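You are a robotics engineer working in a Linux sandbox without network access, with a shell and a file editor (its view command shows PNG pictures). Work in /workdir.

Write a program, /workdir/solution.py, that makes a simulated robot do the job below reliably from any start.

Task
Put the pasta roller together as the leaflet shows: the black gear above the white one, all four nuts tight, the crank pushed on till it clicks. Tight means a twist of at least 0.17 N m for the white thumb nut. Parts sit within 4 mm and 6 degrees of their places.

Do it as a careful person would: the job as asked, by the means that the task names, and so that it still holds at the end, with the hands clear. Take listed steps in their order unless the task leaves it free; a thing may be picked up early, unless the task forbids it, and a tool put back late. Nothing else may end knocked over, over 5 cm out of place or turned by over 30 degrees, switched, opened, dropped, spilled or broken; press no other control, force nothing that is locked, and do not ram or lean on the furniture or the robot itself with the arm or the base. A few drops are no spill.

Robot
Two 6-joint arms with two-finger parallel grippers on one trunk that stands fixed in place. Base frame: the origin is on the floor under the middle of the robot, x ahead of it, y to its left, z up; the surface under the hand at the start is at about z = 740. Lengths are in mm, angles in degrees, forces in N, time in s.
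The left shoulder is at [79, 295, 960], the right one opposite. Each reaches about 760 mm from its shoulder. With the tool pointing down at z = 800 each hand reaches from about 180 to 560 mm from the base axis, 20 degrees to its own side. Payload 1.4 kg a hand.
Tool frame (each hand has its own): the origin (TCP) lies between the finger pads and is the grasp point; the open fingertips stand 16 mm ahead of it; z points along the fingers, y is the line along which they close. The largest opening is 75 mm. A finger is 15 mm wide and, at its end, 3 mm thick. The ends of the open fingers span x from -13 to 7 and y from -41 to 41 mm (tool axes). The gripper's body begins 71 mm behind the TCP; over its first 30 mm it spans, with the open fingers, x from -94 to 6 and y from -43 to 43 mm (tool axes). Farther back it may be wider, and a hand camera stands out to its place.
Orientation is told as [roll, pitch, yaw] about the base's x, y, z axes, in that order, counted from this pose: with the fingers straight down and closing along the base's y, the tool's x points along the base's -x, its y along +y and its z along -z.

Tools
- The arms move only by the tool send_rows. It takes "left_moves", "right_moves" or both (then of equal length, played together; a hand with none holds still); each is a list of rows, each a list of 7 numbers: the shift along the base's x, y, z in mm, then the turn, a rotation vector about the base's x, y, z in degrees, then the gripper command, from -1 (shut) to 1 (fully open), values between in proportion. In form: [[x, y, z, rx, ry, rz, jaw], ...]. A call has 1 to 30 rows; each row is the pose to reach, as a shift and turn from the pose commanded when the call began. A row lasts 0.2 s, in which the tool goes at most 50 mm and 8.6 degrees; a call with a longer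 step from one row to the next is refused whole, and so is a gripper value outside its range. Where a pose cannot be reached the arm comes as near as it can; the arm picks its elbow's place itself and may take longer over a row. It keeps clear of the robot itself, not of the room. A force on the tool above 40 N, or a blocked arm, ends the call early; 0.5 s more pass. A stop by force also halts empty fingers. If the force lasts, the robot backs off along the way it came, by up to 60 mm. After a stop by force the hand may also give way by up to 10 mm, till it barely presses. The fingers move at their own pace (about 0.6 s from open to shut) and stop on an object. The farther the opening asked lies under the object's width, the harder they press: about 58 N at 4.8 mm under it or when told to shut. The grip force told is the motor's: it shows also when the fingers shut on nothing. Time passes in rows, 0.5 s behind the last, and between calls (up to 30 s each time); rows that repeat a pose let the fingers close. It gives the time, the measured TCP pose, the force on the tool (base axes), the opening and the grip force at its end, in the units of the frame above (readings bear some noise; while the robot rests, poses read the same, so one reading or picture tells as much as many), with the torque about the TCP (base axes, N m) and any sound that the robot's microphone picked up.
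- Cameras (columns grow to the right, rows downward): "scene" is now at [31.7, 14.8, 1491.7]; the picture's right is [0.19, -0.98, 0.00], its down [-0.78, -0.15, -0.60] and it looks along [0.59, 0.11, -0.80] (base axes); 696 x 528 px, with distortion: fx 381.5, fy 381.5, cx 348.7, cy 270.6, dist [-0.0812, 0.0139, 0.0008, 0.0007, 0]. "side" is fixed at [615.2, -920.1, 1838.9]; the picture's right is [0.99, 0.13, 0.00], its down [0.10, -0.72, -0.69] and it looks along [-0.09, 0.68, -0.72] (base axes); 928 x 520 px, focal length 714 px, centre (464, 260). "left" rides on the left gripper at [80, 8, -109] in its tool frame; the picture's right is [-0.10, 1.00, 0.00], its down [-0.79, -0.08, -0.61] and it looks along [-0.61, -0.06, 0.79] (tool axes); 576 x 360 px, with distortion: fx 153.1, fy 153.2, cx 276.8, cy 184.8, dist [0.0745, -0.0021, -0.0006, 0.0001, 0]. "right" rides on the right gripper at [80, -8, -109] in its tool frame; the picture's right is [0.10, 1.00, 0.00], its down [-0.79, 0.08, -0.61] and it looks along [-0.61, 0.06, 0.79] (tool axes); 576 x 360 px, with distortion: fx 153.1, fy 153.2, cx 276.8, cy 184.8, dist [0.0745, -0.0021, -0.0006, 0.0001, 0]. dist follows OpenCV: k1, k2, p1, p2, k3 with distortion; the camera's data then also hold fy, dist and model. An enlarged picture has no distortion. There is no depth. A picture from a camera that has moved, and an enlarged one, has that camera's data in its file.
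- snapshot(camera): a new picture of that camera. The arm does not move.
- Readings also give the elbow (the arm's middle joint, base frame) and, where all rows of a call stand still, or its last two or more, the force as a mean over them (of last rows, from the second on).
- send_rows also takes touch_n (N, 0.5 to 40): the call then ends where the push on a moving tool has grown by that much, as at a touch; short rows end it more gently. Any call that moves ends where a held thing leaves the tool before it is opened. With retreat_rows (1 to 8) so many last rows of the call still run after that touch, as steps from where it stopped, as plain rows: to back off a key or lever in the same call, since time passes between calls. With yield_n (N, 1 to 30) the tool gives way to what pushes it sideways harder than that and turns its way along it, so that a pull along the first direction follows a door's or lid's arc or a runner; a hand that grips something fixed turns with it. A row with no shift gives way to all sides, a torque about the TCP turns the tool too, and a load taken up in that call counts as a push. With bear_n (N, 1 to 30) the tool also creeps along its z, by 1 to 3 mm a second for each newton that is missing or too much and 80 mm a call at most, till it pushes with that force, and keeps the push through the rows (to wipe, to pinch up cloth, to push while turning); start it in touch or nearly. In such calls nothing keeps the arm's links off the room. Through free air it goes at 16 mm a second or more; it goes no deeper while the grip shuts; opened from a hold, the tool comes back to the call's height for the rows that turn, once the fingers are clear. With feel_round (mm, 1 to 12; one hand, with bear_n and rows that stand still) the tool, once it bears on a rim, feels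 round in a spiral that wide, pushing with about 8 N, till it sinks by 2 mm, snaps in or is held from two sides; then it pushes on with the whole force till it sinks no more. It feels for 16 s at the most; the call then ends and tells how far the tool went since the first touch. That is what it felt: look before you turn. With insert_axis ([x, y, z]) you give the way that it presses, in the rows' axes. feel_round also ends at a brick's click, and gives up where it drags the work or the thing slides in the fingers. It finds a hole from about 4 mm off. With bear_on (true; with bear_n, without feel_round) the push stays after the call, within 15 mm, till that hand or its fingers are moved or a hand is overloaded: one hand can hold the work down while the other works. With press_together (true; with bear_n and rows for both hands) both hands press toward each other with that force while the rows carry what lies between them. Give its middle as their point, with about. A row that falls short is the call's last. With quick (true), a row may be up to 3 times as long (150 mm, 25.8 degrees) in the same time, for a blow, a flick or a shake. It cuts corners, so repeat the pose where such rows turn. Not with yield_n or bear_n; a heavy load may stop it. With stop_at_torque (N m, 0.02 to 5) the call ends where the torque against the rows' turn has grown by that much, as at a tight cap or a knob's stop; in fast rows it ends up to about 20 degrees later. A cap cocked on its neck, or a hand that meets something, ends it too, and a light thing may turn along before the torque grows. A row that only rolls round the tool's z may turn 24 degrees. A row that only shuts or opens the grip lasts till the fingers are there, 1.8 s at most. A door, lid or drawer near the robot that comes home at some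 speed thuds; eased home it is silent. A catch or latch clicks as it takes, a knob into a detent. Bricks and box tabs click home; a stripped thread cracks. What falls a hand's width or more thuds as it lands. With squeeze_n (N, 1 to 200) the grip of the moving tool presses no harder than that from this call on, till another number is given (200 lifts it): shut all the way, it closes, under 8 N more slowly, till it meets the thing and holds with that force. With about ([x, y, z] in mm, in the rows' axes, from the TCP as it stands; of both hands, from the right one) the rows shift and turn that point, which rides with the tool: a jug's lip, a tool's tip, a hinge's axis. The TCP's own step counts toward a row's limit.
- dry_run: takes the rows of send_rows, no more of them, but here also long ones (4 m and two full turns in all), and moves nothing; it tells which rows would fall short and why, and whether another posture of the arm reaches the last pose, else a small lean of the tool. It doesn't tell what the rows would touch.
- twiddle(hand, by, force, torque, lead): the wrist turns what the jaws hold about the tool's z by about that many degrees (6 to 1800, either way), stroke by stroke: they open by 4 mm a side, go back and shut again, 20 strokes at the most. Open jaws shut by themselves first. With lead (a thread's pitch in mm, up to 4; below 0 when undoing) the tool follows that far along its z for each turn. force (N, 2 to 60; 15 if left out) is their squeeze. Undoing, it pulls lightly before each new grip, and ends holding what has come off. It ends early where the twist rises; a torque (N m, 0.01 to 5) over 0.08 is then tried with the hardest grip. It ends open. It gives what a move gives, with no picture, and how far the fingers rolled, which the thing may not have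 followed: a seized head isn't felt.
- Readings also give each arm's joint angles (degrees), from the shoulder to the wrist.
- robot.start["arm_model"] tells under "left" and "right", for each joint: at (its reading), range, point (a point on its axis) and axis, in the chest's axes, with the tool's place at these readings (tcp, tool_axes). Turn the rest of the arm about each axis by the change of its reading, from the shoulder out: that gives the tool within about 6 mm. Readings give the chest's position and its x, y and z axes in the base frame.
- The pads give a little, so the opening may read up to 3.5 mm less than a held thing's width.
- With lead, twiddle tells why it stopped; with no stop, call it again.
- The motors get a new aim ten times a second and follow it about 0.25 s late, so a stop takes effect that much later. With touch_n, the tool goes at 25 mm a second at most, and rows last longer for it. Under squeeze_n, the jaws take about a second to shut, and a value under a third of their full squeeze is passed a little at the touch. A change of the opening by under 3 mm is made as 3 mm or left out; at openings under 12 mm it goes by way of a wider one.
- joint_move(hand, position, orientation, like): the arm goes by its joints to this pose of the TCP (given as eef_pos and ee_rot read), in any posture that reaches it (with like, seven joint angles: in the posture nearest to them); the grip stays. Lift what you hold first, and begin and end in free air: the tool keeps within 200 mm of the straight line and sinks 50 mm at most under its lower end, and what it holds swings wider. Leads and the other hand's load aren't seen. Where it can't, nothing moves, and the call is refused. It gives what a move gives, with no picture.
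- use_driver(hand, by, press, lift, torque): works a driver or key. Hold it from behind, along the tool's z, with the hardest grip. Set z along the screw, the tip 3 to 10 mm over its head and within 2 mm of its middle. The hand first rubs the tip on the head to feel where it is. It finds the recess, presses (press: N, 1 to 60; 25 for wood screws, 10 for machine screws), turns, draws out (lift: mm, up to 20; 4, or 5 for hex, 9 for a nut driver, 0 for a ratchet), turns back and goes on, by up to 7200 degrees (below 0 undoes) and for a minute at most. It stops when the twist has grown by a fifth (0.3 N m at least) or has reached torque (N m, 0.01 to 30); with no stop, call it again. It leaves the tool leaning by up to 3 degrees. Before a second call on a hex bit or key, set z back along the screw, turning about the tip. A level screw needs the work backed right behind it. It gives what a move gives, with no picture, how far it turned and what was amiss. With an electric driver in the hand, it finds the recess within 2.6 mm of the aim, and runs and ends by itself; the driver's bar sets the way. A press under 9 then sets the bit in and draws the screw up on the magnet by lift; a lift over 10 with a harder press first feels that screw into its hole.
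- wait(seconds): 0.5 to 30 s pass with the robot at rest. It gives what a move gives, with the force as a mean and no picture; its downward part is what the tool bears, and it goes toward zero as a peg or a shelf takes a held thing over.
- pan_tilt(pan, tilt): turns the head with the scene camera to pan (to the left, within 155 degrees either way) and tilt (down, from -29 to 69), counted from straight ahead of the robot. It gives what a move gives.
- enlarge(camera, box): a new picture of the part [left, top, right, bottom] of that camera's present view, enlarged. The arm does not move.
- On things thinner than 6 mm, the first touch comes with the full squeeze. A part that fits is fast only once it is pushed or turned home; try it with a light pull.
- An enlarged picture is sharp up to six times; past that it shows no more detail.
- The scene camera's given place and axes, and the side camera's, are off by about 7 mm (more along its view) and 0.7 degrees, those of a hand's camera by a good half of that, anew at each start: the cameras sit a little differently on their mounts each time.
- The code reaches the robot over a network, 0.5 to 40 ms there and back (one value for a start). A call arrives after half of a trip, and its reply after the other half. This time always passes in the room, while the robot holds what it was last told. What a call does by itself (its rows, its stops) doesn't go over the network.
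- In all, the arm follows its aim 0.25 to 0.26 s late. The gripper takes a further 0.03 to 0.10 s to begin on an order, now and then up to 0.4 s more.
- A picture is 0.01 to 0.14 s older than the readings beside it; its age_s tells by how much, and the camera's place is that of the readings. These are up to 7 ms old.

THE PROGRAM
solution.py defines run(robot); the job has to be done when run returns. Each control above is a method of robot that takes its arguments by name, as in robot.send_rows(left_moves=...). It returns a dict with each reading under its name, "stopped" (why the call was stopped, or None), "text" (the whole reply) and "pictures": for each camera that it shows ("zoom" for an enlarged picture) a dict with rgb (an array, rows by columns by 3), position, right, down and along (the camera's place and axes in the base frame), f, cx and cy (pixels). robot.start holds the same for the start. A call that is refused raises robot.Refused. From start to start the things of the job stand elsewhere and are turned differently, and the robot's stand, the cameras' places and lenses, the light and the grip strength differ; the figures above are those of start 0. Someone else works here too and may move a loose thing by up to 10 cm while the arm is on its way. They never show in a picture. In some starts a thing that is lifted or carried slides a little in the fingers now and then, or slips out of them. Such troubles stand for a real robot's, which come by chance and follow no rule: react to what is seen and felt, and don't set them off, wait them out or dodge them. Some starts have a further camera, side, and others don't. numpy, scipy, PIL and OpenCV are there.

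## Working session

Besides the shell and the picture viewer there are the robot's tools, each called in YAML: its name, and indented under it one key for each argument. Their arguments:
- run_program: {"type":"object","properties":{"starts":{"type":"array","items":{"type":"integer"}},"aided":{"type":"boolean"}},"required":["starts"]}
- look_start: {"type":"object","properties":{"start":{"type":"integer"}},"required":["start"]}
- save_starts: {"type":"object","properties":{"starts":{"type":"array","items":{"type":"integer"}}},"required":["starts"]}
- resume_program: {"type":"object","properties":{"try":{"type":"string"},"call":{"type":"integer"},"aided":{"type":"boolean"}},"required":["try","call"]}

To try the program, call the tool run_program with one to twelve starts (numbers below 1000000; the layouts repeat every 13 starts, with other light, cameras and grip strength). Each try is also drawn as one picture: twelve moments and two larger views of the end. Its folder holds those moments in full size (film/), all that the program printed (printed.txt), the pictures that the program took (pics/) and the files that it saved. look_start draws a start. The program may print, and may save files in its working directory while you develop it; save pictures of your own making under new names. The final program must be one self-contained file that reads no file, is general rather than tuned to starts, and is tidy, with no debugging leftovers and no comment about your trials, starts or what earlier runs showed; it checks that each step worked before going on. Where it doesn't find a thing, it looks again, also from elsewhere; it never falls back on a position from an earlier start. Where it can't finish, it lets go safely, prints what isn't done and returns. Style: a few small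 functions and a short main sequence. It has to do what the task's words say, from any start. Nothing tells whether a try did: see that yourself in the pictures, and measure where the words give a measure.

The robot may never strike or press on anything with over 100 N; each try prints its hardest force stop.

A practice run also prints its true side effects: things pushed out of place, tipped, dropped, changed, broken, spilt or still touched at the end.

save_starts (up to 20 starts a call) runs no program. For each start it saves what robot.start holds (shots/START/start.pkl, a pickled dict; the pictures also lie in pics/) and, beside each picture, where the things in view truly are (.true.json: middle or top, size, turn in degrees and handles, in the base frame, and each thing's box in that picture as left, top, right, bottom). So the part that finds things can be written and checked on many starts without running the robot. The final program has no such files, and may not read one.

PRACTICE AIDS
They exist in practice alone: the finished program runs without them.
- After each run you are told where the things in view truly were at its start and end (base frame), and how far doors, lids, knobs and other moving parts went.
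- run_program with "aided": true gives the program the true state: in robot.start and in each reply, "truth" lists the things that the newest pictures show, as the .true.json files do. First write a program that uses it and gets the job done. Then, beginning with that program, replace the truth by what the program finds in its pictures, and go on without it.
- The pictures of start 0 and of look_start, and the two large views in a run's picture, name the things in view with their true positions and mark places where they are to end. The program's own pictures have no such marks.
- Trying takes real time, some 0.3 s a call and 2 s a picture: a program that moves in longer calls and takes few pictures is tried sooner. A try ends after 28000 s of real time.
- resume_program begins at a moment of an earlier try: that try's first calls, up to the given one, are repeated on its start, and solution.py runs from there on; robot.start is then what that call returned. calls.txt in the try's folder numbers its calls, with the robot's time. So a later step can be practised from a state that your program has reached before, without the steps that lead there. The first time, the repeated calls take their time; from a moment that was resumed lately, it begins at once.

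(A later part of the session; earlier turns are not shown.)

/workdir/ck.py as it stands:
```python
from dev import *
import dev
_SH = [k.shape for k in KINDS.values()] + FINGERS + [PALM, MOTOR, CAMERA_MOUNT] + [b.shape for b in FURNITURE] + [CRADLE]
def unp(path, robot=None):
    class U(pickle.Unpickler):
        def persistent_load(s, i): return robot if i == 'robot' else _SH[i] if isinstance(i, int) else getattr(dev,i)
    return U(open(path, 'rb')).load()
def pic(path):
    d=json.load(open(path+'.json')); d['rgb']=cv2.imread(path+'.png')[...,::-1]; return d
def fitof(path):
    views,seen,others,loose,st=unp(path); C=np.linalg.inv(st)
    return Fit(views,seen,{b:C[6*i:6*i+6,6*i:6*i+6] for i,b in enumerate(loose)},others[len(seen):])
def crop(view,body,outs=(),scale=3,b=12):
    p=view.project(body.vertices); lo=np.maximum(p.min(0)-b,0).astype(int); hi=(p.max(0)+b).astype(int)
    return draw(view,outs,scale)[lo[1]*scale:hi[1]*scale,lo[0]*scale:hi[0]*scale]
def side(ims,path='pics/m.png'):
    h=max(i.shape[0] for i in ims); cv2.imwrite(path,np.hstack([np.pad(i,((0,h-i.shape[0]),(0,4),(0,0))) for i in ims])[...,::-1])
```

run_program:
  starts: [100,101,102,103,104,105,106,107,108,109,110,111]

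```text
start 100: the program ran to its end; ended at 803 s after 340 calls; force stops 0; side effects: none; picture: runs/024_start100/film.png
truly, at the start (base frame, mm): red roller frame middle [529.0, 146.0, 808.0], turned -109.0 degrees; white-geared roller middle [430.0, 432.0, 770.0], turned 0.0 degrees; feed table middle [575.0, 487.0, 785.0], turned -90.0 degrees; bridge plate middle [576.0, 352.0, 753.0], turned 0.0 degrees; black-geared roller middle [500.0, 423.0, 770.0], turned 0.0 degrees; feed table middle [663.0, 488.0, 785.0], turned -90.0 degrees; bridge plate middle [656.0, 353.0, 753.0], turned 0.0 degrees; brass bearing block middle [425.0, -83.0, 765.0], turned -90.0 degrees; brass bearing block middle [425.0, -149.0, 765.0], turned -90.0 degrees; brass bearing block middle [424.0, -215.0, 765.0], turned -90.0 degrees; brass bearing block middle [424.0, -281.0, 765.0], turned -90.0 degrees; flour tray middle [585.0, -123.0, 758.0], turned -90.0 degrees; white thumb nut middle [492.0, -84.0, 756.0], turned 90.0 degrees; white thumb nut middle [492.0, -150.0, 756.0], turned 90.0 degrees; white thumb nut middle [491.0, -216.0, 756.0], turned 90.0 degrees; white thumb nut middle [491.0, -282.0, 756.0], turned 90.0 degrees
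truly, at the end (base frame, mm): red roller frame middle [332.0, 93.0, 808.0], turned -86.0 degrees; white-geared roller middle [430.0, 432.0, 770.0], turned 0.0 degrees; feed table middle [575.0, 487.0, 785.0], turned -90.0 degrees; bridge plate middle [576.0, 352.0, 753.0], turned 0.0 degrees; black-geared roller middle [500.0, 423.0, 770.0], turned 0.0 degrees; feed table middle [663.0, 488.0, 785.0], turned -90.0 degrees; bridge plate middle [656.0, 353.0, 753.0], turned 0.0 degrees; brass bearing block middle [425.0, -83.0, 765.0], turned -90.0 degrees; brass bearing block middle [425.0, -149.0, 765.0], turned -90.0 degrees; brass bearing block middle [424.0, -215.0, 765.0], turned -90.0 degrees; brass bearing block middle [424.0, -281.0, 765.0], turned -90.0 degrees; flour tray middle [585.0, -123.0, 758.0], turned -90.0 degrees; white thumb nut middle [492.0, -84.0, 756.0], turned 90.0 degrees; white thumb nut middle [492.0, -150.0, 756.0], turned 90.0 degrees; white thumb nut middle [491.0, -216.0, 756.0], turned 90.0 degrees; white thumb nut middle [491.0, -282.0, 756.0], turned 90.0 degrees
Not finished: the frame does not show where it was. Still to fit: tray, feed table, feed table, block, block, white roller, block, block, black roller, bridge, bridge, nut, nut, nut, nut, crank.

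start 101: the program ran to its end; ended at 1324 s after 687 calls; force stops 0; side effects: none; picture: runs/024_start101/film.png
truly, at the start (base frame, mm): red roller frame middle [567.0, 153.0, 808.0], turned -94.0 degrees; white-geared roller middle [422.0, 421.0, 770.0], turned 3.0 degrees; feed table middle [565.0, 483.0, 785.0], turned -87.0 degrees; bridge plate middle [572.0, 348.0, 753.0], turned 3.0 degrees; black-geared roller middle [492.0, 416.0, 770.0], turned 3.0 degrees; feed table middle [653.0, 488.0, 785.0], turned -87.0 degrees; bridge plate middle [652.0, 352.0, 753.0], turned 3.0 degrees; brass bearing block middle [441.0, -68.0, 765.0], turned -96.0 degrees; brass bearing block middle [434.0, -134.0, 765.0], turned -96.0 degrees; brass bearing block middle [426.0, -199.0, 765.0], turned -96.0 degrees; brass bearing block middle [419.0, -265.0, 765.0], turned -96.0 degrees; flour tray middle [596.0, -124.0, 758.0], turned -96.0 degrees; white thumb nut middle [507.0, -75.0, 756.0], turned 84.0 degrees; white thumb nut middle [500.0, -141.0, 756.0], turned 84.0 degrees; white thumb nut middle [493.0, -207.0, 756.0], turned 84.0 degrees; white thumb nut middle [486.0, -272.0, 756.0], turned 84.0 degrees
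truly, at the end (base frame, mm): red roller frame middle [331.0, 86.0, 808.0], turned -90.0 degrees; white-geared roller middle [330.0, 94.0, 812.0], turned 0.0 degrees; feed table middle [391.0, 86.0, 789.0], turned 90.0 degrees; bridge plate middle [330.0, 167.0, 859.0], turned 90.0 degrees; black-geared roller middle [331.0, 85.0, 846.0], turned -180.0 degrees; feed table middle [271.0, 87.0, 789.0], turned 91.0 degrees; bridge plate middle [331.0, 7.0, 859.0], turned 90.0 degrees; brass bearing block middle [332.0, 6.0, 836.0], turned -90.0 degrees; brass bearing block middle [330.0, 167.0, 836.0], turned -90.0 degrees; brass bearing block middle [331.0, 6.0, 802.0], turned -90.0 degrees; brass bearing block middle [330.0, 167.0, 802.0], turned -90.0 degrees; flour tray middle [330.0, 87.0, 762.0], turned 90.0 degrees; white thumb nut middle [306.0, 6.0, 872.0], turned 168.0 degrees; white thumb nut middle [356.0, 6.0, 872.0], turned -75.0 degrees; white thumb nut middle [306.0, 166.0, 872.0], turned 7.0 degrees; white thumb nut middle [356.0, 166.0, 872.0], turned 20.0 degrees

start 102: the program ran to its end; ended at 1286 s after 686 calls; force stops 0; side effects: none; picture: runs/024_start102/film.png
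truly, at the start (base frame, mm): red roller frame middle [519.0, 156.0, 808.0], turned -90.0 degrees; white-geared roller middle [429.0, 435.0, 770.0], turned -1.0 degrees; feed table middle [575.0, 488.0, 785.0], turned -91.0 degrees; bridge plate middle [574.0, 353.0, 753.0], turned -1.0 degrees; black-geared roller middle [499.0, 425.0, 770.0], turned -1.0 degrees; feed table middle [663.0, 487.0, 785.0], turned -91.0 degrees; bridge plate middle [654.0, 352.0, 753.0], turned -1.0 degrees; brass bearing block middle [438.0, -87.0, 765.0], turned -89.0 degrees; brass bearing block middle [439.0, -153.0, 765.0], turned -89.0 degrees; brass bearing block middle [441.0, -219.0, 765.0], turned -89.0 degrees; brass bearing block middle [442.0, -285.0, 765.0], turned -89.0 degrees; flour tray middle [598.0, -122.0, 758.0], turned -89.0 degrees; white thumb nut middle [504.0, -85.0, 756.0], turned 91.0 degrees; white thumb nut middle [506.0, -151.0, 756.0], turned 91.0 degrees; white thumb nut middle [508.0, -217.0, 756.0], turned 91.0 degrees; white thumb nut middle [509.0, -283.0, 756.0], turned 91.0 degrees
truly, at the end (base frame, mm): red roller frame middle [336.0, 80.0, 808.0], turned -91.0 degrees; white-geared roller middle [336.0, 87.0, 812.0], turned -1.0 degrees; feed table middle [396.0, 79.0, 789.0], turned 89.0 degrees; bridge plate middle [337.0, 160.0, 859.0], turned 89.0 degrees; black-geared roller middle [336.0, 79.0, 846.0], turned 179.0 degrees; feed table middle [277.0, 82.0, 789.0], turned -91.0 degrees; bridge plate middle [335.0, 0.0, 859.0], turned 89.0 degrees; brass bearing block middle [337.0, 161.0, 802.0], turned -91.0 degrees; brass bearing block middle [335.0, 0.0, 802.0], turned -91.0 degrees; brass bearing block middle [337.0, 161.0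, 836.0], turned 89.0 degrees; brass bearing block middle [335.0, 0.0, 836.0], turned -91.0 degrees; flour tray middle [336.0, 81.0, 762.0], turned 89.0 degrees; white thumb nut middle [363.0, 160.0, 872.0], turned -133.0 degrees; white thumb nut middle [313.0, 161.0, 872.0], turned -24.0 degrees; white thumb nut middle [360.0, 0.0, 872.0], turned 54.0 degrees; white thumb nut middle [310.0, 1.0, 872.0], turned -97.0 degrees

start 103: the program ran to its end; ended at 901 s after 384 calls; force stops 0; side effects: none; picture: runs/024_start103/film.png
truly, at the start (base frame, mm): red roller frame middle [542.0, 127.0, 808.0], turned -124.0 degrees; white-geared roller middle [451.0, 431.0, 770.0], turned 1.0 degrees; feed table middle [596.0, 487.0, 785.0], turned -89.0 degrees; bridge plate middle [597.0, 352.0, 753.0], turned 1.0 degrees; black-geared roller middle [521.0, 422.0, 770.0], turned 1.0 degrees; feed table middle [684.0, 488.0, 785.0], turned -89.0 degrees; bridge plate middle [677.0, 353.0, 753.0], turned 1.0 degrees; brass bearing block middle [448.0, -82.0, 765.0], turned -91.0 degrees; brass bearing block middle [447.0, -148.0, 765.0], turned -91.0 degrees; brass bearing block middle [446.0, -214.0, 765.0], turned -91.0 degrees; brass bearing block middle [445.0, -280.0, 765.0], turned -91.0 degrees; flour tray middle [608.0, -123.0, 758.0], turned -91.0 degrees; white thumb nut middle [515.0, -83.0, 756.0], turned 89.0 degrees; white thumb nut middle [514.0, -149.0, 756.0], turned 89.0 degrees; white thumb nut middle [513.0, -215.0, 756.0], turned 89.0 degrees; white thumb nut middle [512.0, -281.0, 756.0], turned 89.0 degrees
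truly, at the end (base frame, mm): red roller frame middle [335.0, 86.0, 808.0], turned -86.0 degrees; white-geared roller middle [451.0, 431.0, 770.0], turned 1.0 degrees; feed table middle [395.0, 90.0, 789.0], turned 94.0 degrees; bridge plate middle [597.0, 352.0, 753.0], turned 1.0 degrees; black-geared roller middle [521.0, 422.0, 770.0], turned 1.0 degrees; feed table middle [809.0, 442.0, 777.0], turned -98.0 degrees; bridge plate middle [677.0, 353.0, 753.0], turned 1.0 degrees; brass bearing block middle [448.0, -82.0, 765.0], turned -91.0 degrees; brass bearing block middle [447.0, -148.0, 765.0], turned -91.0 degrees; brass bearing block middle [446.0, -214.0, 765.0], turned -91.0 degrees; brass bearing block middle [445.0, -280.0, 765.0], turned -91.0 degrees; flour tray middle [334.0, 87.0, 762.0], turned 94.0 degrees; white thumb nut middle [515.0, -83.0, 756.0], turned 89.0 degrees; white thumb nut middle [514.0, -149.0, 756.0], turned 89.0 degrees; white thumb nut middle [513.0, -215.0, 756.0], turned 89.0 degrees; white thumb nut middle [512.0, -281.0, 756.0], turned 89.0 degrees
Not finished: the frame does not show where it was. Still to fit: feed table, block, block, white roller, block, block, black roller, bridge, bridge, nut, nut, nut, nut, crank.

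start 104: the program ran to its end; ended at 1091 s after 472 calls; force stops 0; side effects: none; picture: runs/024_start104/film.png
truly, at the start (base frame, mm): red roller frame middle [521.0, 111.0, 808.0], turned -108.0 degrees; white-geared roller middle [437.0, 423.0, 770.0], turned 2.0 degrees; feed table middle [581.0, 483.0, 785.0], turned -88.0 degrees; bridge plate middle [586.0, 348.0, 753.0], turned 2.0 degrees; black-geared roller middle [507.0, 417.0, 770.0], turned 2.0 degrees; feed table middle [669.0, 486.0, 785.0], turned -88.0 degrees; bridge plate middle [666.0, 351.0, 753.0], turned 2.0 degrees; brass bearing block middle [449.0, -86.0, 765.0], turned -92.0 degrees; brass bearing block middle [447.0, -152.0, 765.0], turned -92.0 degrees; brass bearing block middle [445.0, -218.0, 765.0], turned -92.0 degrees; brass bearing block middle [443.0, -284.0, 765.0], turned -92.0 degrees; flour tray middle [608.0, -129.0, 758.0], turned -92.0 degrees; white thumb nut middle [516.0, -88.0, 756.0], turned 88.0 degrees; white thumb nut middle [514.0, -154.0, 756.0], turned 88.0 degrees; white thumb nut middle [512.0, -220.0, 756.0], turned 88.0 degrees; white thumb nut middle [510.0, -286.0, 756.0], turned 88.0 degrees
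truly, at the end (base frame, mm): red roller frame middle [334.0, 96.0, 808.0], turned -86.0 degrees; white-geared roller middle [437.0, 423.0, 770.0], turned 2.0 degrees; feed table middle [393.0, 100.0, 789.0], turned 94.0 degrees; bridge plate middle [586.0, 348.0, 753.0], turned 2.0 degrees; black-geared roller middle [507.0, 417.0, 770.0], turned 2.0 degrees; feed table middle [363.0, -335.0, 777.0], turned 154.0 degrees; bridge plate middle [666.0, 351.0, 753.0], turned 2.0 degrees; brass bearing block middle [449.0, -86.0, 765.0], turned -92.0 degrees; brass bearing block middle [447.0, -152.0, 765.0], turned -92.0 degrees; brass bearing block middle [445.0, -218.0, 765.0], turned -92.0 degrees; brass bearing block middle [450.0, -292.0, 765.0], turned -119.0 degrees; flour tray middle [335.0, 97.0, 762.0], turned 94.0 degrees; white thumb nut middle [516.0, -88.0, 756.0], turned 88.0 degrees; white thumb nut middle [514.0, -154.0, 756.0], turned 88.0 degrees; white thumb nut middle [512.0, -220.0, 756.0], turned 88.0 degrees; white thumb nut middle [510.0, -286.0, 756.0], turned 88.0 degrees
Not finished: the frame does not show where it was. Still to fit: feed table, block, block, white roller, block, block, black roller, bridge, bridge, nut, nut, nut, nut, crank.

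start 105: the program ran to its end; ended at 1323 s after 714 calls; force stops 0; side effects: none; picture: runs/024_start105/film.png
truly, at the start (base frame, mm): red roller frame middle [535.0, 151.0, 808.0], turned -74.0 degrees; white-geared roller middle [434.0, 436.0, 770.0], turned 0.0 degrees; feed table middle [580.0, 490.0, 785.0], turned -90.0 degrees; bridge plate middle [580.0, 355.0, 753.0], turned 0.0 degrees; black-geared roller middle [504.0, 426.0, 770.0], turned 0.0 degrees; feed table middle [668.0, 490.0, 785.0], turned -90.0 degrees; bridge plate middle [660.0, 355.0, 753.0], turned 0.0 degrees; brass bearing block middle [427.0, -78.0, 765.0], turned -86.0 degrees; brass bearing block middle [431.0, -144.0, 765.0], turned -86.0 degrees; brass bearing block middle [435.0, -210.0, 765.0], turned -86.0 degrees; brass bearing block middle [439.0, -276.0, 765.0], turned -86.0 degrees; flour tray middle [589.0, -107.0, 758.0], turned -86.0 degrees; white thumb nut middle [494.0, -74.0, 756.0], turned 94.0 degrees; white thumb nut middle [498.0, -140.0, 756.0], turned 94.0 degrees; white thumb nut middle [502.0, -206.0, 756.0], turned 94.0 degrees; white thumb nut middle [506.0, -271.0, 756.0], turned 94.0 degrees
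truly, at the end (base frame, mm): red roller frame middle [332.0, 83.0, 808.0], turned -91.0 degrees; white-geared roller middle [332.0, 86.0, 812.0], turned -1.0 degrees; feed table middle [392.0, 82.0, 789.0], turned 89.0 degrees; bridge plate middle [334.0, 162.0, 859.0], turned 89.0 degrees; black-geared roller middle [332.0, 81.0, 846.0], turned 179.0 degrees; feed table middle [273.0, 84.0, 789.0], turned 89.0 degrees; bridge plate middle [330.0, 3.0, 859.0], turned 89.0 degrees; brass bearing block middle [334.0, 162.0, 802.0], turned -91.0 degrees; brass bearing block middle [330.0, 2.0, 802.0], turned -91.0 degrees; brass bearing block middle [334.0, 163.0, 836.0], turned -91.0 degrees; brass bearing block middle [331.0, 2.0, 836.0], turned -91.0 degrees; flour tray middle [332.0, 83.0, 762.0], turned 89.0 degrees; white thumb nut middle [359.0, 162.0, 872.0], turned 94.0 degrees; white thumb nut middle [309.0, 163.0, 872.0], turned 93.0 degrees; white thumb nut middle [356.0, 2.0, 872.0], turned 86.0 degrees; white thumb nut middle [306.0, 3.0, 872.0], turned -97.0 degrees

start 106: the program ran to its end; ended at 1747 s after 877 calls; force stops 1, the hardest at 40 N; side effects: none; picture: runs/024_start106/film.png
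truly, at the start (base frame, mm): red roller frame middle [535.0, 105.0, 808.0], turned -68.0 degrees; white-geared roller middle [425.0, 419.0, 770.0], turned -2.0 degrees; feed table middle [573.0, 468.0, 785.0], turned -92.0 degrees; bridge plate middle [568.0, 333.0, 753.0], turned -2.0 degrees; black-geared roller middle [495.0, 407.0, 770.0], turned -2.0 degrees; feed table middle [661.0, 465.0, 785.0], turned -92.0 degrees; bridge plate middle [648.0, 330.0, 753.0], turned -2.0 degrees; brass bearing block middle [435.0, -91.0, 765.0], turned -90.0 degrees; brass bearing block middle [435.0, -157.0, 765.0], turned -90.0 degrees; brass bearing block middle [435.0, -223.0, 765.0], turned -90.0 degrees; brass bearing block middle [435.0, -289.0, 765.0], turned -90.0 degrees; flour tray middle [595.0, -130.0, 758.0], turned -90.0 degrees; white thumb nut middle [502.0, -91.0, 756.0], turned 90.0 degrees; white thumb nut middle [502.0, -157.0, 756.0], turned 90.0 degrees; white thumb nut middle [502.0, -223.0, 756.0], turned 90.0 degrees; white thumb nut middle [502.0, -289.0, 756.0], turned 90.0 degrees
truly, at the end (base frame, mm): red roller frame middle [335.0, 80.0, 808.0], turned -92.0 degrees; white-geared roller middle [334.0, 88.0, 812.0], turned -2.0 degrees; feed table middle [395.0, 77.0, 789.0], turned 88.0 degrees; bridge plate middle [337.0, 161.0, 859.0], turned -92.0 degrees; black-geared roller middle [335.0, 79.0, 846.0], turned 178.0 degrees; feed table middle [275.0, 82.0, 789.0], turned -93.0 degrees; bridge plate middle [332.0, 1.0, 859.0], turned 88.0 degrees; brass bearing block middle [338.0, 161.0, 802.0], turned -92.0 degrees; brass bearing block middle [332.0, 0.0, 802.0], turned -92.0 degrees; brass bearing block middle [338.0, 161.0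, 836.0], turned 88.0 degrees; brass bearing block middle [332.0, 0.0, 836.0], turned -92.0 degrees; flour tray middle [334.0, 81.0, 762.0], turned -92.0 degrees; white thumb nut middle [363.0, 159.0, 872.0], turned 173.0 degrees; white thumb nut middle [313.0, 161.0, 872.0], turned 24.0 degrees; white thumb nut middle [357.0, -1.0, 872.0], turned 48.0 degrees; white thumb nut middle [307.0, 1.0, 872.0], turned -94.0 degrees

start 107: the program ran to its end; ended at 1460 s after 775 calls; force stops 0; side effects: none; picture: runs/024_start107/film.png
truly, at the start (base frame, mm): red roller frame middle [562.0, 82.0, 808.0], turned -90.0 degrees; white-geared roller middle [432.0, 402.0, 770.0], turned -6.0 degrees; feed table middle [583.0, 442.0, 785.0], turned -96.0 degrees; bridge plate middle [569.0, 308.0, 753.0], turned -6.0 degrees; black-geared roller middle [501.0, 386.0, 770.0], turned -6.0 degrees; feed table middle [670.0, 433.0, 785.0], turned -96.0 degrees; bridge plate middle [648.0, 300.0, 753.0], turned -6.0 degrees; brass bearing block middle [444.0, -71.0, 765.0], turned -91.0 degrees; brass bearing block middle [443.0, -137.0, 765.0], turned -91.0 degrees; brass bearing block middle [442.0, -203.0, 765.0], turned -91.0 degrees; brass bearing block middle [442.0, -269.0, 765.0], turned -91.0 degrees; flour tray middle [603.0, -112.0, 758.0], turned -91.0 degrees; white thumb nut middle [511.0, -72.0, 756.0], turned 89.0 degrees; white thumb nut middle [510.0, -138.0, 756.0], turned 89.0 degrees; white thumb nut middle [509.0, -204.0, 756.0], turned 89.0 degrees; white thumb nut middle [509.0, -270.0, 756.0], turned 89.0 degrees
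truly, at the end (base frame, mm): red roller frame middle [333.0, 87.0, 808.0], turned -96.0 degrees; white-geared roller middle [333.0, 96.0, 812.0], turned -6.0 degrees; feed table middle [392.0, 81.0, 789.0], turned 84.0 degrees; bridge plate middle [342.0, 167.0, 859.0], turned 84.0 degrees; black-geared roller middle [333.0, 86.0, 846.0], turned 175.0 degrees; feed table middle [273.0, 93.0, 789.0], turned 84.0 degrees; bridge plate middle [326.0, 9.0, 859.0], turned 85.0 degrees; brass bearing block middle [341.0, 168.0, 802.0], turned -95.0 degrees; brass bearing block middle [325.0, 7.0, 802.0], turned -96.0 degrees; brass bearing block middle [341.0, 168.0, 836.0], turned -95.0 degrees; brass bearing block middle [325.0, 7.0, 836.0], turned -95.0 degrees; flour tray middle [332.0, 88.0, 762.0], turned -96.0 degrees; white thumb nut middle [366.0, 165.0, 872.0], turned -121.0 degrees; white thumb nut middle [316.0, 169.0, 872.0], turned -14.0 degrees; white thumb nut middle [350.0, 5.0, 872.0], turned 47.0 degrees; white thumb nut middle [300.0, 10.0, 872.0], turned 139.0 degrees

start 108: the program ran to its end; ended at 1453 s after 769 calls; force stops 0; side effects: none; picture: runs/024_start108/film.png
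truly, at the start (base frame, mm): red roller frame middle [512.0, 124.0, 808.0], turned -112.0 degrees; white-geared roller middle [439.0, 424.0, 770.0], turned -1.0 degrees; feed table middle [585.0, 476.0, 785.0], turned -91.0 degrees; bridge plate middle [584.0, 341.0, 753.0], turned -1.0 degrees; black-geared roller middle [509.0, 414.0, 770.0], turned -1.0 degrees; feed table middle [673.0, 475.0, 785.0], turned -91.0 degrees; bridge plate middle [664.0, 340.0, 753.0], turned -1.0 degrees; brass bearing block middle [425.0, -80.0, 765.0], turned -91.0 degrees; brass bearing block middle [424.0, -146.0, 765.0], turned -91.0 degrees; brass bearing block middle [423.0, -212.0, 765.0], turned -91.0 degrees; brass bearing block middle [422.0, -278.0, 765.0], turned -91.0 degrees; flour tray middle [584.0, -121.0, 758.0], turned -91.0 degrees; white thumb nut middle [492.0, -81.0, 756.0], turned 89.0 degrees; white thumb nut middle [491.0, -147.0, 756.0], turned 89.0 degrees; white thumb nut middle [490.0, -213.0, 756.0], turned 89.0 degrees; white thumb nut middle [489.0, -279.0, 756.0], turned 89.0 degrees
truly, at the end (base frame, mm): red roller frame middle [344.0, 87.0, 808.0], turned -85.0 degrees; white-geared roller middle [343.0, 94.0, 812.0], turned 5.0 degrees; feed table middle [404.0, 91.0, 789.0], turned 95.0 degrees; bridge plate middle [337.0, 168.0, 859.0], turned -85.0 degrees; black-geared roller middle [344.0, 86.0, 846.0], turned -175.0 degrees; feed table middle [284.0, 83.0, 789.0], turned 95.0 degrees; bridge plate middle [351.0, 9.0, 859.0], turned 95.0 degrees; brass bearing block middle [351.0, 7.0, 836.0], turned -85.0 degrees; brass bearing block middle [337.0, 168.0, 836.0], turned 95.0 degrees; brass bearing block middle [350.0, 7.0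, 802.0], turned -85.0 degrees; brass bearing block middle [337.0, 168.0, 802.0], turned -85.0 degrees; flour tray middle [343.0, 88.0, 762.0], turned 95.0 degrees; white thumb nut middle [325.0, 6.0, 872.0], turned -65.0 degrees; white thumb nut middle [375.0, 10.0, 872.0], turned -59.0 degrees; white thumb nut middle [313.0, 165.0, 872.0], turned -86.0 degrees; white thumb nut middle [363.0, 169.0, 872.0], turned -25.0 degrees

start 109: the program ran to its end; ended at 1401 s after 727 calls; force stops 0; side effects: none; picture: runs/024_start109/film.png
truly, at the start (base frame, mm): red roller frame middle [538.0, 92.0, 808.0], turned -77.0 degrees; white-geared roller middle [440.0, 430.0, 770.0], turned -2.0 degrees; feed table middle [588.0, 478.0, 785.0], turned -92.0 degrees; bridge plate middle [582.0, 343.0, 753.0], turned -2.0 degrees; black-geared roller middle [510.0, 417.0, 770.0], turned -2.0 degrees; feed table middle [676.0, 474.0, 785.0], turned -92.0 degrees; bridge plate middle [662.0, 340.0, 753.0], turned -2.0 degrees; brass bearing block middle [438.0, -90.0, 765.0], turned -88.0 degrees; brass bearing block middle [440.0, -156.0, 765.0], turned -88.0 degrees; brass bearing block middle [442.0, -222.0, 765.0], turned -88.0 degrees; brass bearing block middle [443.0, -288.0, 765.0], turned -88.0 degrees; flour tray middle [599.0, -125.0, 758.0], turned -88.0 degrees; white thumb nut middle [505.0, -88.0, 756.0], turned 92.0 degrees; white thumb nut middle [507.0, -154.0, 756.0], turned 92.0 degrees; white thumb nut middle [509.0, -220.0, 756.0], turned 92.0 degrees; white thumb nut middle [510.0, -286.0, 756.0], turned 92.0 degrees
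truly, at the end (base frame, mm): red roller frame middle [340.0, 80.0, 808.0], turned -92.0 degrees; white-geared roller middle [339.0, 86.0, 812.0], turned -2.0 degrees; feed table middle [399.0, 78.0, 789.0], turned 88.0 degrees; bridge plate middle [343.0, 161.0, 859.0], turned 88.0 degrees; black-geared roller middle [340.0, 79.0, 846.0], turned 178.0 degrees; feed table middle [279.0, 82.0, 789.0], turned -92.0 degrees; bridge plate middle [337.0, 1.0, 859.0], turned 88.0 degrees; brass bearing block middle [342.0, 160.0, 802.0], turned -92.0 degrees; brass bearing block middle [336.0, 0.0, 802.0], turned -92.0 degrees; brass bearing block middle [343.0, 160.0, 836.0], turned -92.0 degrees; brass bearing block middle [337.0, 0.0, 836.0], turned -92.0 degrees; flour tray middle [339.0, 81.0, 762.0], turned 88.0 degrees; white thumb nut middle [368.0, 159.0, 872.0], turned -92.0 degrees; white thumb nut middle [318.0, 161.0, 872.0], turned 118.0 degrees; white thumb nut middle [362.0, -1.0, 872.0], turned -64.0 degrees; white thumb nut middle [312.0, 1.0, 872.0], turned -82.0 degrees

start 110: the program ran to its end; ended at 1375 s after 718 calls; force stops 0; side effects: none; picture: runs/024_start110/film.png
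truly, at the start (base frame, mm): red roller frame middle [544.0, 92.0, 808.0], turned -102.0 degrees; white-geared roller middle [422.0, 403.0, 770.0], turned 2.0 degrees; feed table middle [567.0, 462.0, 785.0], turned -88.0 degrees; bridge plate middle [570.0, 327.0, 753.0], turned 2.0 degrees; black-geared roller middle [493.0, 396.0, 770.0], turned 2.0 degrees; feed table middle [654.0, 464.0, 785.0], turned -88.0 degrees; bridge plate middle [650.0, 329.0, 753.0], turned 2.0 degrees; brass bearing block middle [435.0, -91.0, 765.0], turned -90.0 degrees; brass bearing block middle [435.0, -157.0, 765.0], turned -90.0 degrees; brass bearing block middle [435.0, -223.0, 765.0], turned -90.0 degrees; brass bearing block middle [435.0, -289.0, 765.0], turned -90.0 degrees; flour tray middle [595.0, -130.0, 758.0], turned -90.0 degrees; white thumb nut middle [502.0, -91.0, 756.0], turned 90.0 degrees; white thumb nut middle [502.0, -157.0, 756.0], turned 90.0 degrees; white thumb nut middle [502.0, -223.0, 756.0], turned 90.0 degrees; white thumb nut middle [502.0, -289.0, 756.0], turned 90.0 degrees
truly, at the end (base frame, mm): red roller frame middle [334.0, 96.0, 808.0], turned -85.0 degrees; white-geared roller middle [333.0, 102.0, 812.0], turned 5.0 degrees; feed table middle [393.0, 101.0, 789.0], turned 95.0 degrees; bridge plate middle [328.0, 176.0, 859.0], turned 95.0 degrees; black-geared roller middle [334.0, 94.0, 846.0], turned -175.0 degrees; feed table middle [275.0, 90.0, 789.0], turned 95.0 degrees; bridge plate middle [341.0, 17.0, 859.0], turned 95.0 degrees; brass bearing block middle [342.0, 15.0, 836.0], turned -85.0 degrees; brass bearing block middle [327.0, 176.0, 836.0], turned 95.0 degrees; brass bearing block middle [341.0, 15.0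, 802.0], turned -85.0 degrees; brass bearing block middle [327.0, 176.0, 802.0], turned -85.0 degrees; flour tray middle [334.0, 96.0, 762.0], turned -85.0 degrees; white thumb nut middle [316.0, 14.0, 872.0], turned -97.0 degrees; white thumb nut middle [366.0, 18.0, 872.0], turned -68.0 degrees; white thumb nut middle [302.0, 173.0, 872.0], turned 56.0 degrees; white thumb nut middle [352.0, 177.0, 872.0], turned 37.0 degrees

start 111: the program ran to its end; ended at 1319 s after 694 calls; force stops 0; side effects: none; picture: runs/024_start111/film.png
truly, at the start (base frame, mm): red roller frame middle [556.0, 130.0, 808.0], turned -86.0 degrees; white-geared roller middle [429.0, 400.0, 770.0], turned 6.0 degrees; feed table middle [568.0, 471.0, 785.0], turned -84.0 degrees; bridge plate middle [583.0, 336.0, 753.0], turned 6.0 degrees; black-geared roller middle [499.0, 399.0, 770.0], turned 6.0 degrees; feed table middle [655.0, 480.0, 785.0], turned -84.0 degrees; bridge plate middle [662.0, 345.0, 753.0], turned 6.0 degrees; brass bearing block middle [426.0, -97.0, 765.0], turned -88.0 degrees; brass bearing block middle [428.0, -163.0, 765.0], turned -88.0 degrees; brass bearing block middle [431.0, -229.0, 765.0], turned -88.0 degrees; brass bearing block middle [433.0, -295.0, 765.0], turned -88.0 degrees; flour tray middle [587.0, -130.0, 758.0], turned -88.0 degrees; white thumb nut middle [493.0, -94.0, 756.0], turned 92.0 degrees; white thumb nut middle [495.0, -160.0, 756.0], turned 92.0 degrees; white thumb nut middle [498.0, -226.0, 756.0], turned 92.0 degrees; white thumb nut middle [500.0, -292.0, 756.0], turned 92.0 degrees
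truly, at the end (base frame, mm): red roller frame middle [340.0, 77.0, 808.0], turned -93.0 degrees; white-geared roller middle [340.0, 84.0, 812.0], turned -3.0 degrees; feed table middle [401.0, 73.0, 789.0], turned -93.0 degrees; bridge plate middle [344.0, 156.0, 859.0], turned 88.0 degrees; black-geared roller middle [341.0, 75.0, 846.0], turned 177.0 degrees; feed table middle [281.0, 79.0, 789.0], turned -93.0 degrees; bridge plate middle [336.0, -3.0, 859.0], turned -93.0 degrees; brass bearing block middle [344.0, 157.0, 802.0], turned -93.0 degrees; brass bearing block middle [336.0, -4.0, 802.0], turned -93.0 degrees; brass bearing block middle [344.0, 157.0, 836.0], turned 87.0 degrees; brass bearing block middle [337.0, -4.0, 836.0], turned -93.0 degrees; flour tray middle [340.0, 77.0, 762.0], turned 87.0 degrees; white thumb nut middle [369.0, 155.0, 872.0], turned 7.0 degrees; white thumb nut middle [319.0, 158.0, 872.0], turned 0.0 degrees; white thumb nut middle [362.0, -4.0, 872.0], turned 54.0 degrees; white thumb nut middle [312.0, -2.0, 872.0], turned -87.0 degrees
```

View /workdir/runs/024_start100/film.png

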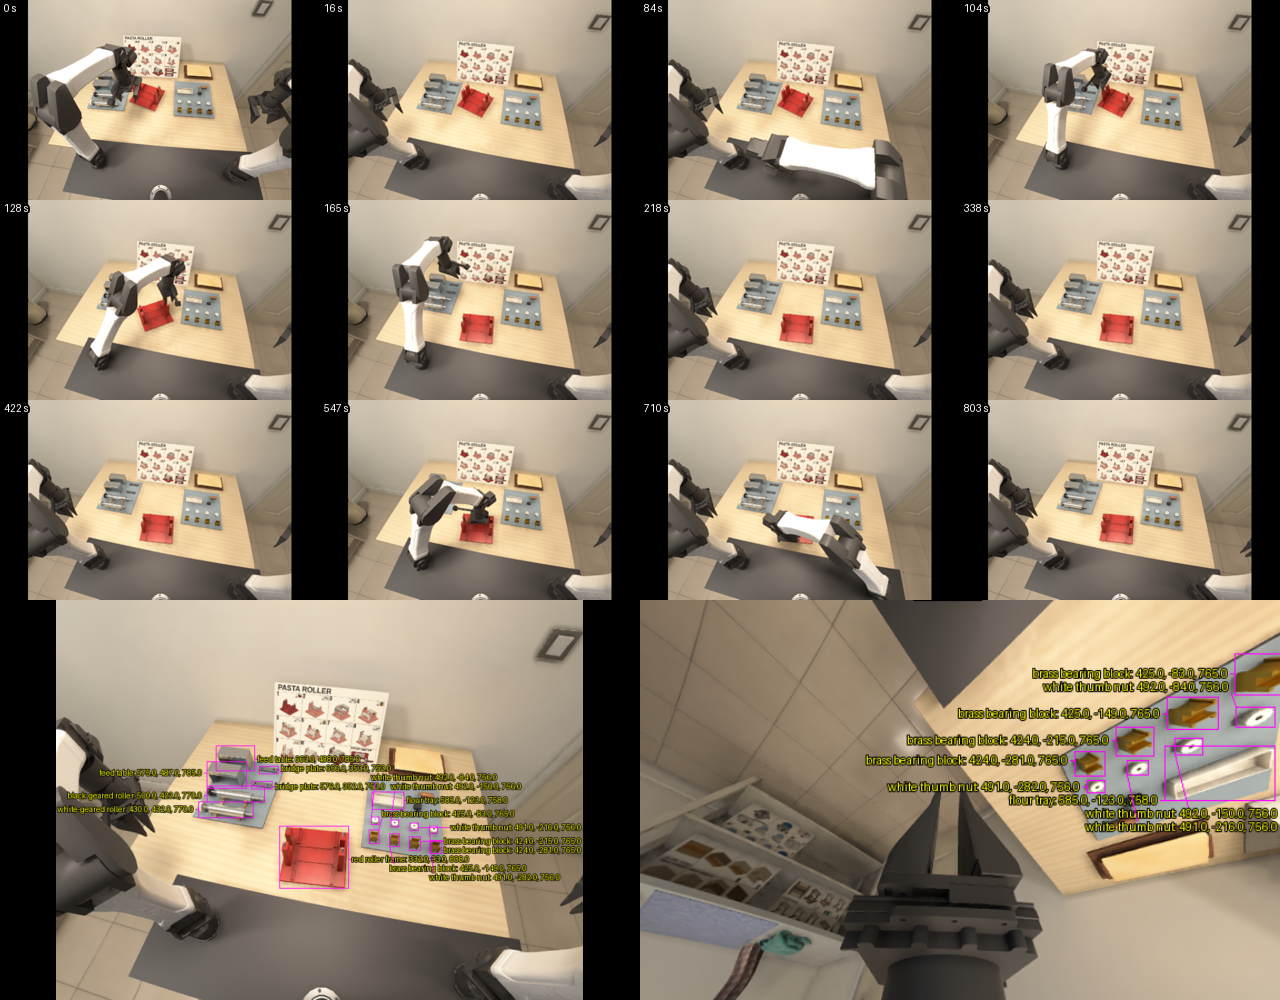

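```bash
cd /workdir; ls runs/024_start100 runs/024_start100/pics | head -60; head -100 runs/024_start100/calls.txt | cut -c1-150; cat src/zdev.py
```

```text
runs/024_start100:
calls.txt
film
film.png
pics
printed.txt
solution.py

runs/024_start100/pics:
000_left.json
000_left.png
000_right.json
000_right.png
000_scene.json
000_scene.png
000_side.json
000_side.png
004_zoom.json
004_zoom.png
009_zoom.json
009_zoom.png
011_scene.json
011_scene.png
012_zoom.json
012_zoom.png
013_zoom.json
013_zoom.png
014_zoom.json
014_zoom.png
016_zoom.json
016_zoom.png
018_zoom.json
018_zoom.png
019_zoom.json
019_zoom.png
020_zoom.json
020_zoom.png
021_zoom.json
021_zoom.png
022_zoom.json
022_zoom.png
023_zoom.json
023_zoom.png
024_zoom.json
024_zoom.png
025_zoom.json
025_zoom.png
026_zoom.json
026_zoom.png
027_zoom.json
027_zoom.png
031_zoom.json
031_zoom.png
035_zoom.json
035_zoom.png
039_zoom.json
039_zoom.png
044_zoom.json
044_zoom.png
048_zoom.json
1 0.8 s joint_move
2 3.5 s send_rows
3 4.5 s wait
4 4.5 s enlarge
5 5.3 s joint_move
6 7.8 s send_rows
7 8.8 s wait
8 8.8 s enlarge
9 10.0 s pan_tilt
10 10.0 s snapshot
11 10.0 s enlarge
12 14.0 s enlarge
13 15.7 s enlarge
14 39.3 s enlarge
15 39.3 s enlarge
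16 39.4 s enlarge
17 39.4 s enlarge
18 39.4 s enlarge
19 39.4 s enlarge
20 39.4 s enlarge
21 39.4 s enlarge
22 39.4 s enlarge
23 39.5 s enlarge
24 39.5 s enlarge
25 73.0 s send_rows
26 74.0 s wait
27 74.0 s enlarge
28 77.5 s send_rows
29 78.5 s wait
30 78.5 s enlarge
31 82.5 s send_rows
32 83.5 s wait
33 83.6 s enlarge
34 87.8 s send_rows
35 90.4 s send_rows
36 91.4 s wait
37 91.4 s enlarge
38 95.1 s send_rows
39 96.1 s wait
40 96.1 s enlarge
41 99.9 s send_rows
42 100.9 s wait
43 101.0 s enlarge
44 103.5 s send_rows
45 104.5 s wait
46 104.5 s enlarge
47 107.3 s send_rows
48 108.2 s send_rows
49 114.3 s send_rows
50 116.5 s send_rows
51 117.7 s send_rows
52 119.4 s send_rows
53 120.1 s joint_move
54 121.1 s wait
55 121.1 s enlarge
56 126.5 s send_rows
57 127.5 s wait
58 127.5 s enlarge
59 130.5 s send_rows
60 131.4 s send_rows
61 135.5 s send_rows
62 137.2 s send_rows
63 138.5 s send_rows
64 140.4 s send_rows
65 141.1 s joint_move
66 142.1 s wait
67 142.1 s enlarge
68 146.6 s send_rows
69 147.6 s wait
70 147.6 s enlarge
71 150.6 s send_rows
72 151.5 s send_rows
73 153.6 s send_rows
74 155.6 s send_rows
75 156.8 s send_rows
76 158.7 s send_rows
77 159.4 s joint_move
78 160.4 s wait
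79 160.4 s enlarge
80 164.8 s send_rows
81 165.8 s wait
82 165.8 s enlarge
83 166.9 s wait
84 166.9 s enlarge
85 167.9 s wait
86 167.9 s enlarge
87 169.0 s wait
88 169.0 s enlarge
89 174.3 s send_rows
90 177.5 s send_rows
91 178.5 s wait
92 178.5 s enlarge
93 179.5 s wait
94 180.2 s joint_move
95 181.8 s send_rows
96 182.8 s wait
97 183.5 s joint_move
98 186.7 s send_rows
99 186.7 s enlarge
100 186.9 s enlarge


# ================================================================ dev harness
import pickle as _pk, json as _js, os as _os, time as _tm, traceback as _tb, re as _re
np.set_printoptions(precision=2, suppress=True, linewidth=220)
_F = open('log.txt', 'w'); _S = dict(calls=0, t=0, n=0, truth=None)
_os.makedirs('v', exist_ok=True)
def log(*a): print('%d %.0fs' % (_S['calls'], _S['t']), *a, file=_F, flush=True)
class _Robot:
    def __init__(s, r): s._r = r; s.start = r.start; s.Refused = r.Refused
    def __getattr__(s, n):
        f = getattr(s._r, n)
        def g(**k):
            try: r = f(**k)
            except s._r.Refused as e:
                log('REFUSED', n, str(e)[:300]); raise
            assert _S['calls'] < _CFG.get('cap', 1000), 'cap'
            _S['calls'] += 1; _S['t'] = r.get('time_s', _S['t'])
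            if k.get('camera') == 'scene': _pk.dump(list(r['pictures'].values())[0], open('v/scene%04d.pic' % _S['calls'], 'wb'))
            if r.get('truth'): _S['truth'] = r['truth']
            extra = [l for l in r['text'].split('\n') if l.strip() and not _re.match(r'(left|right)(_| joints allow)|time_s|chest|head pan|stops so far', l)]
            if extra and n not in ('enlarge', 'snapshot'): log('TEXT', n, ' | '.join(extra)[:400])
            return r
        return g
_SH = [k.shape for k in KINDS.values()] + FINGERS + [PALM, MOTOR, CAMERA_MOUNT] + [b.shape for b in FURNITURE] + [CRADLE]
class _P(_pk.Pickler):
    def persistent_id(s, o):
        if isinstance(o, _Robot): return 'robot'
        if isinstance(o, Shape) and o in _SH: return _SH.index(o)
        if isinstance(o, type) and globals().get(o.__name__) is o and o.__name__ in ('Job', 'Arm', 'Bench', 'Body', 'View', 'Grip', 'Move', 'Shape', 'Berth', 'Seat'): return o.__name__
def _load(path, robot):
    class U(_pk.Unpickler):
        def persistent_load(s, i): return robot if i == 'robot' else _SH[i] if isinstance(i, int) else globals()[i]
    return U(open(path, 'rb')).load()
def _wrap(cls, name):
    def deco(f):
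        old = getattr(cls, name) if cls else globals()[name]
        new = lambda *a, **k: f(old, *a, **k)
        setattr(cls, name, new) if cls else globals().__setitem__(name, new)
    return deco
def _draw(fit):
    v = fit.views[0]
    if not hasattr(v, '_im'):
        _S['n'] += 1; v._n = _S['calls']; v._im = v.image.astype(np.uint8)
    for o in fit.outlines:
        for p, k in zip(o.pixels(), o.match(1.0)[1]):
            cv2.circle(v._im, tuple(np.round(p * 16).astype(int)), 6, (0, 255, 0) if k > 0.4 else (255, 0, 255), -1, cv2.LINE_AA, 4)
    cv2.imwrite('v/%d.jpg' % v._n, v._im[..., ::-1])
@_wrap(Fit, 'seek')
def _(old, s, *a):
    cam = s.views[0].camera.name
    if cam != 'scene' and _CFG.get('fits'):
        _P(open('v/%d_%s.pkl' % (_S['calls'], s.seen[0].name.split(' ')[-1]), 'wb')).dump((s.views, s.seen, s.others, s.loose, s.stiffness))
    t = _tm.process_time(); r = old(s, *a)
    if cam != 'scene':
        _draw(s); log('  fit', cam, s.seen[0].name, 'f%.0f score %.2f/%.2f' % (s.views[0].f, s.score(s.seen[0]), s.score()), *[difference(p, b.local) for p, b in zip(s.priors, s.loose)], 'cpu %.1f' % (_tm.process_time() - t))
    return r
@_wrap(Arm, 'play')
def _(old, s, stops, *a, **k):
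    q0 = s.q; r = old(s, stops, *a, **k); T = s.tool_at(stops[-1])
    log('  go', s.name[0], len(stops), T[:3, 3].round(0), 'err', (s.tool.pose - T)[:3, 3].round(1), 'dq', s.q - stops[-1], 'sd', s.sides.round(0), 'w', s.width, 'F', np.round(s.reply[s.name + '_contact_force']), 'M', s.reply[s.name + '_moment'][2])
    _MOV.append((s.name, q0, np.array(stops), s.q, s.sides, s.aim, s.held and s.held.name, k.get('push', a[0] if a else None), s.read, np.r_[s.reply[s.name + '_contact_force'], s.reply[s.name + '_moment']]))
    return r
@_wrap(Job, 'tighten')
def _(old, s, b):
    if 'nuts' not in _CFG or [x.place for x in SEATS].index(b.seat.place) % 4 == _S['start'] % 4: old(s, b)
@_wrap(Bench, 'candidate')
def _(old, s, *a):
    r = old(s, *a); r[1].sc = r[0]; return r
def park(job):
    job.withdraw()
    job.robot.wait(seconds=2); job.bench.area(job.frame.middle, 150)
@_wrap(Arm, 'grip')
def _(old, s, w, **k):
    old(s, w, **k); log('  grip', s.name[0], round(w, 1), s.width, s.reply[s.name + '_finger_force'])
@_wrap(Job, 'take')
def _(old, s, m):
    part = m.part
    log(' plan', part.name, part.middle.round(0), m and (m.arm.name, m.grip.width, m.grip.tool[:3, 3], m.grip.tool[:3, 2], 'q', m.arm.joints_at(part.pose @ m.grip.tool).round(), 'to', m.goal[:3, 3].round(0), m.arm.joints_at(m.goal @ m.grip.tool).round()), 'cost %.0f' % m.cost, 'cpu %.0f' % _tm.process_time())
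    old(s, m)
@_wrap(Bench, 'find')
def _(old, s, name, *a, **k):
    r = old(s, name, *a, **k); log(' found', name, *[np.r_[b.middle, turn_of(b.pose), 100 * b.sc].round(0) for b in r]); return r
@_wrap(Setback, '__init__')
def _(old, s, *a):
    log('SETBACK', *a); Exception.__init__(s, *a)
_MOV = []
def steps(job):
    return [partial(job.persist, job.get_bearings), partial(job.persist, job.fetch_frame), *[partial(job.assemble, seat) for seat in SEATS], partial(park, job)]
def run(robot):
    global _CFG
    _CFG = _js.loads(_CONFIG); robot = _Robot(robot); first = 0
    start = _re.search(r'start(\d+)', _os.getcwd()).group(1)
    _S['start'] = int(start)
    if 'from' in _CFG:
        run_no, first = _CFG['from'].get(start) if isinstance(_CFG['from'], dict) else _CFG['from']
        job, _S['calls'] = _load('/workdir/runs/%03d_start%s/ck%d.pkl' % (run_no, start, first), robot)
    else:
        job = Job(robot)
    try:
        for k in _CFG.get('steps', {}).get(start) or range(first, min(len(steps(job)), _CFG.get('to', 99))):
            log('STEP', k)
            try:
                globals()[k](job) if isinstance(k, str) else steps(job)[k]()
            except Setback:
                if not _CFG.get('skip'): raise
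                for a in job.arms: job.clear_hand(a)
            if not isinstance(k, str):
                _P(open('ck%d.pkl' % (k + 1), 'wb')).dump((job, _S['calls'])); log('CK', k + 1)
    except Exception:
        log(_tb.format_exc()); print(_tb.format_exc()[-300:])
    finally:
        _pk.dump(_MOV, open('mov.pkl', 'wb'))
@_wrap(Job, 'insert')
def _(old, s, b):
    _S['b'] = b; old(s, b)
def _gap(s, w='GAP'):
    b = _S.get('b')
    if b and (s is None or s.held is b.part):
        log('    ' + w, b.gap() + (w != 'GAP') * b.seat.depth * Z, turn_of(b.part.pose @ inverse(b.goal.pose)) @ b.outward(np.eye(3)))
@_wrap(Arm, 'play')
def _(old, s, *a, **k):
    old(s, *a, **k); _gap(s)
@_wrap(Job, 'look')
def _(old, s, arm, *a, **k):
    r = old(s, arm, *a, **k); _gap(arm); return r
```

```bash
cd /workdir; cat runs/024_start100/pics/014_zoom.json; echo; ls runs/024_start100/pics | grep png | tr '\n' ' ' | cut -c1-1500; echo; cat t_survey.py
```

```text
{"position": [29.5, 13.5, 1488.9], "right": [0.1747, -0.9846, 0.0], "down": [-0.8068, -0.1432, -0.5732], "along": [0.5644, 0.1001, -0.8194], "f": 1237.6, "cx": 844.9, "cy": 342.0, "age_s": 0.057}
000_left.png 000_right.png 000_scene.png 000_side.png 004_zoom.png 009_zoom.png 011_scene.png 012_zoom.png 013_zoom.png 014_zoom.png 016_zoom.png 018_zoom.png 019_zoom.png 020_zoom.png 021_zoom.png 022_zoom.png 023_zoom.png 024_zoom.png 025_zoom.png 026_zoom.png 027_zoom.png 031_zoom.png 035_zoom.png 039_zoom.png 044_zoom.png 048_zoom.png 051_zoom.png 055_zoom.png 066_zoom.png 070_zoom.png 080_zoom.png 084_zoom.png 094_zoom.png 098_zoom.png 100_zoom.png 102_zoom.png 104_zoom.png 109_zoom.png 117_zoom.png 118_zoom.png 119_zoom.png 120_zoom.png 121_zoom.png 122_zoom.png 123_zoom.png 124_zoom.png 126_zoom.png 127_zoom.png 128_zoom.png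 129_zoom.png 130_zoom.png 131_zoom.png 132_zoom.png 133_zoom.png 134_zoom.png 135_zoom.png 136_zoom.png 138_zoom.png 140_zoom.png 141_zoom.png 142_zoom.png 146_zoom.png 153_zoom.png 154_zoom.png 155_zoom.png 156_zoom.png 157_zoom.png 158_zoom.png 159_zoom.png 160_zoom.png 161_zoom.png 163_zoom.png 164_zoom.png 165_zoom.png 166_zoom.png 167_zoom.png 168_zoom.png 169_zoom.png 170_zoom.png 171_zoom.png 172_zoom.png 176_zoom.png 178_zoom.png 180_zoom.png 182_zoom.png 186_zoom.png 194_zoom.png 195_zoom.png 196_zoom.png 197_zoom.png 198_zoom.png 199_zoom.png 200_zoom.png 201_zoom.png 202_zoom.png 204_zoom.png 205_zoom.png 206_zoom.png 207_zoom.png 208_zoom.png 209_zoom.png 210_zoom.png 211_zoom.png 212_zoom.png 213_zoom.png 214_zoom.png 218_zoom.png 220_zoom.png 222_zoom.png 224_zoom.png 228_zoom.png 235_zoom.png 236_zoom.png 237_zoom.png 238_zoom.png 23

"""python t_survey.py k n: offline survey on saved pictures of all starts (share k of n)"""
from ck import *
class Fake:
    def __init__(s,d):
        if d.startswith('runs/008'): s.P=[e['pic'] for e in pickle.load(open(d+'/log.pkl','rb')) if e['kind']=='pic']
        elif glob.glob(d+'/v/*.pic'): s.P=[pickle.load(open(p,'rb')) for p in sorted(glob.glob(d+'/v/*.pic'))[:5]]
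        else:
            f=sorted(glob.glob(d+'/pics/0[01]?_scene.png'))[-1]; k=int(f.split('/')[-1][:3])
            s.P=[pic(f[:-4])]+[pic(d+'/pics/%03d_zoom'%(k+i)) for i in range(1,5) if os.path.exists(d+'/pics/%03d_zoom.png'%(k+i))]
        s.more=-4
    def pan_tilt(s,**k): pass
    def snapshot(s,camera): return {'pictures':{'scene':s.P[0]}}
    def enlarge(s,camera,box):
        W=s.P[0]; s.more+=1
        if s.more>0: raise Setback('more')
        def bx(p): k=W['f']/p['f']; h,w=p['rgb'].shape[:2]; return np.array([-p['cx'],-p['cy'],w-p['cx'],h-p['cy']])*k+[W['cx'],W['cy']]*2
        return {'pictures':{'zoom':min(s.P[1:5],key=lambda p:length(bx(p)-box))}}
D={}
for d in sorted(glob.glob('runs/008_*')+glob.glob('runs/01[3-9]_*')+glob.glob('runs/0[2-9]?_*')):
    if d.startswith('runs/008') or len(glob.glob(d+'/pics/0[01]?_scene.png'))>1: D[int(d.split('start')[1])]=d
old=Bench.candidate; S={}
def cand(self,view,body,*a):
    r=old(self,view,body,*a); S.setdefault(body.name,[]).append((*r,view)); return r
Bench.candidate=cand
if __name__=='__main__':
  for n in (sorted(D)[int(sys.argv[1])::int(sys.argv[2])] if sys.argv[1]!='s' else map(int,sys.argv[2:])):
    S.clear(); t=time.process_time(); b=Bench(Fake(D[n])); T=start_truth(n)
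    with suppress(Setback): b.survey()
    out=[]
    for k,c in S.items():
        F=b.all(k); near=lambda x,f:length(x.middle-f.middle)<25 and ('roller' not in k or x.pose[1,0]<0)
        bad=[s for s,x,v in c if not any(near(x,f) for f in F)]
        rank=max((min([v2 for _,_,v2 in c[:i]].count(v) for i,(s,x,v) in enumerate(c) if length(x.middle-f.middle)<2.5) for f in F),default=-1)
        if k=='mat': out.append('M%s'%[int(100*(max(s for s,x,v in c if x is f)-max([s for s,x,v in c if length(x.middle-f.middle)<200 and (not near(x,f) or abs(x.pose[0,0])<.9)],default=0))) for f in F])
        wrong=any(min(length(f.middle-t.middle) for t in T if t.name==k)>25 for f in F if k not in('mat','crank'))
        out.append('%s %d/%d#%d%s'%(k[:3],100*min([s for s,x,v in c if x in F],default=0),100*max(bad,default=0),rank,' WRONG'*wrong))
    print(n,'%.0fs'%(time.process_time()-t),*b.missing(),'|',' '.join(out))
```

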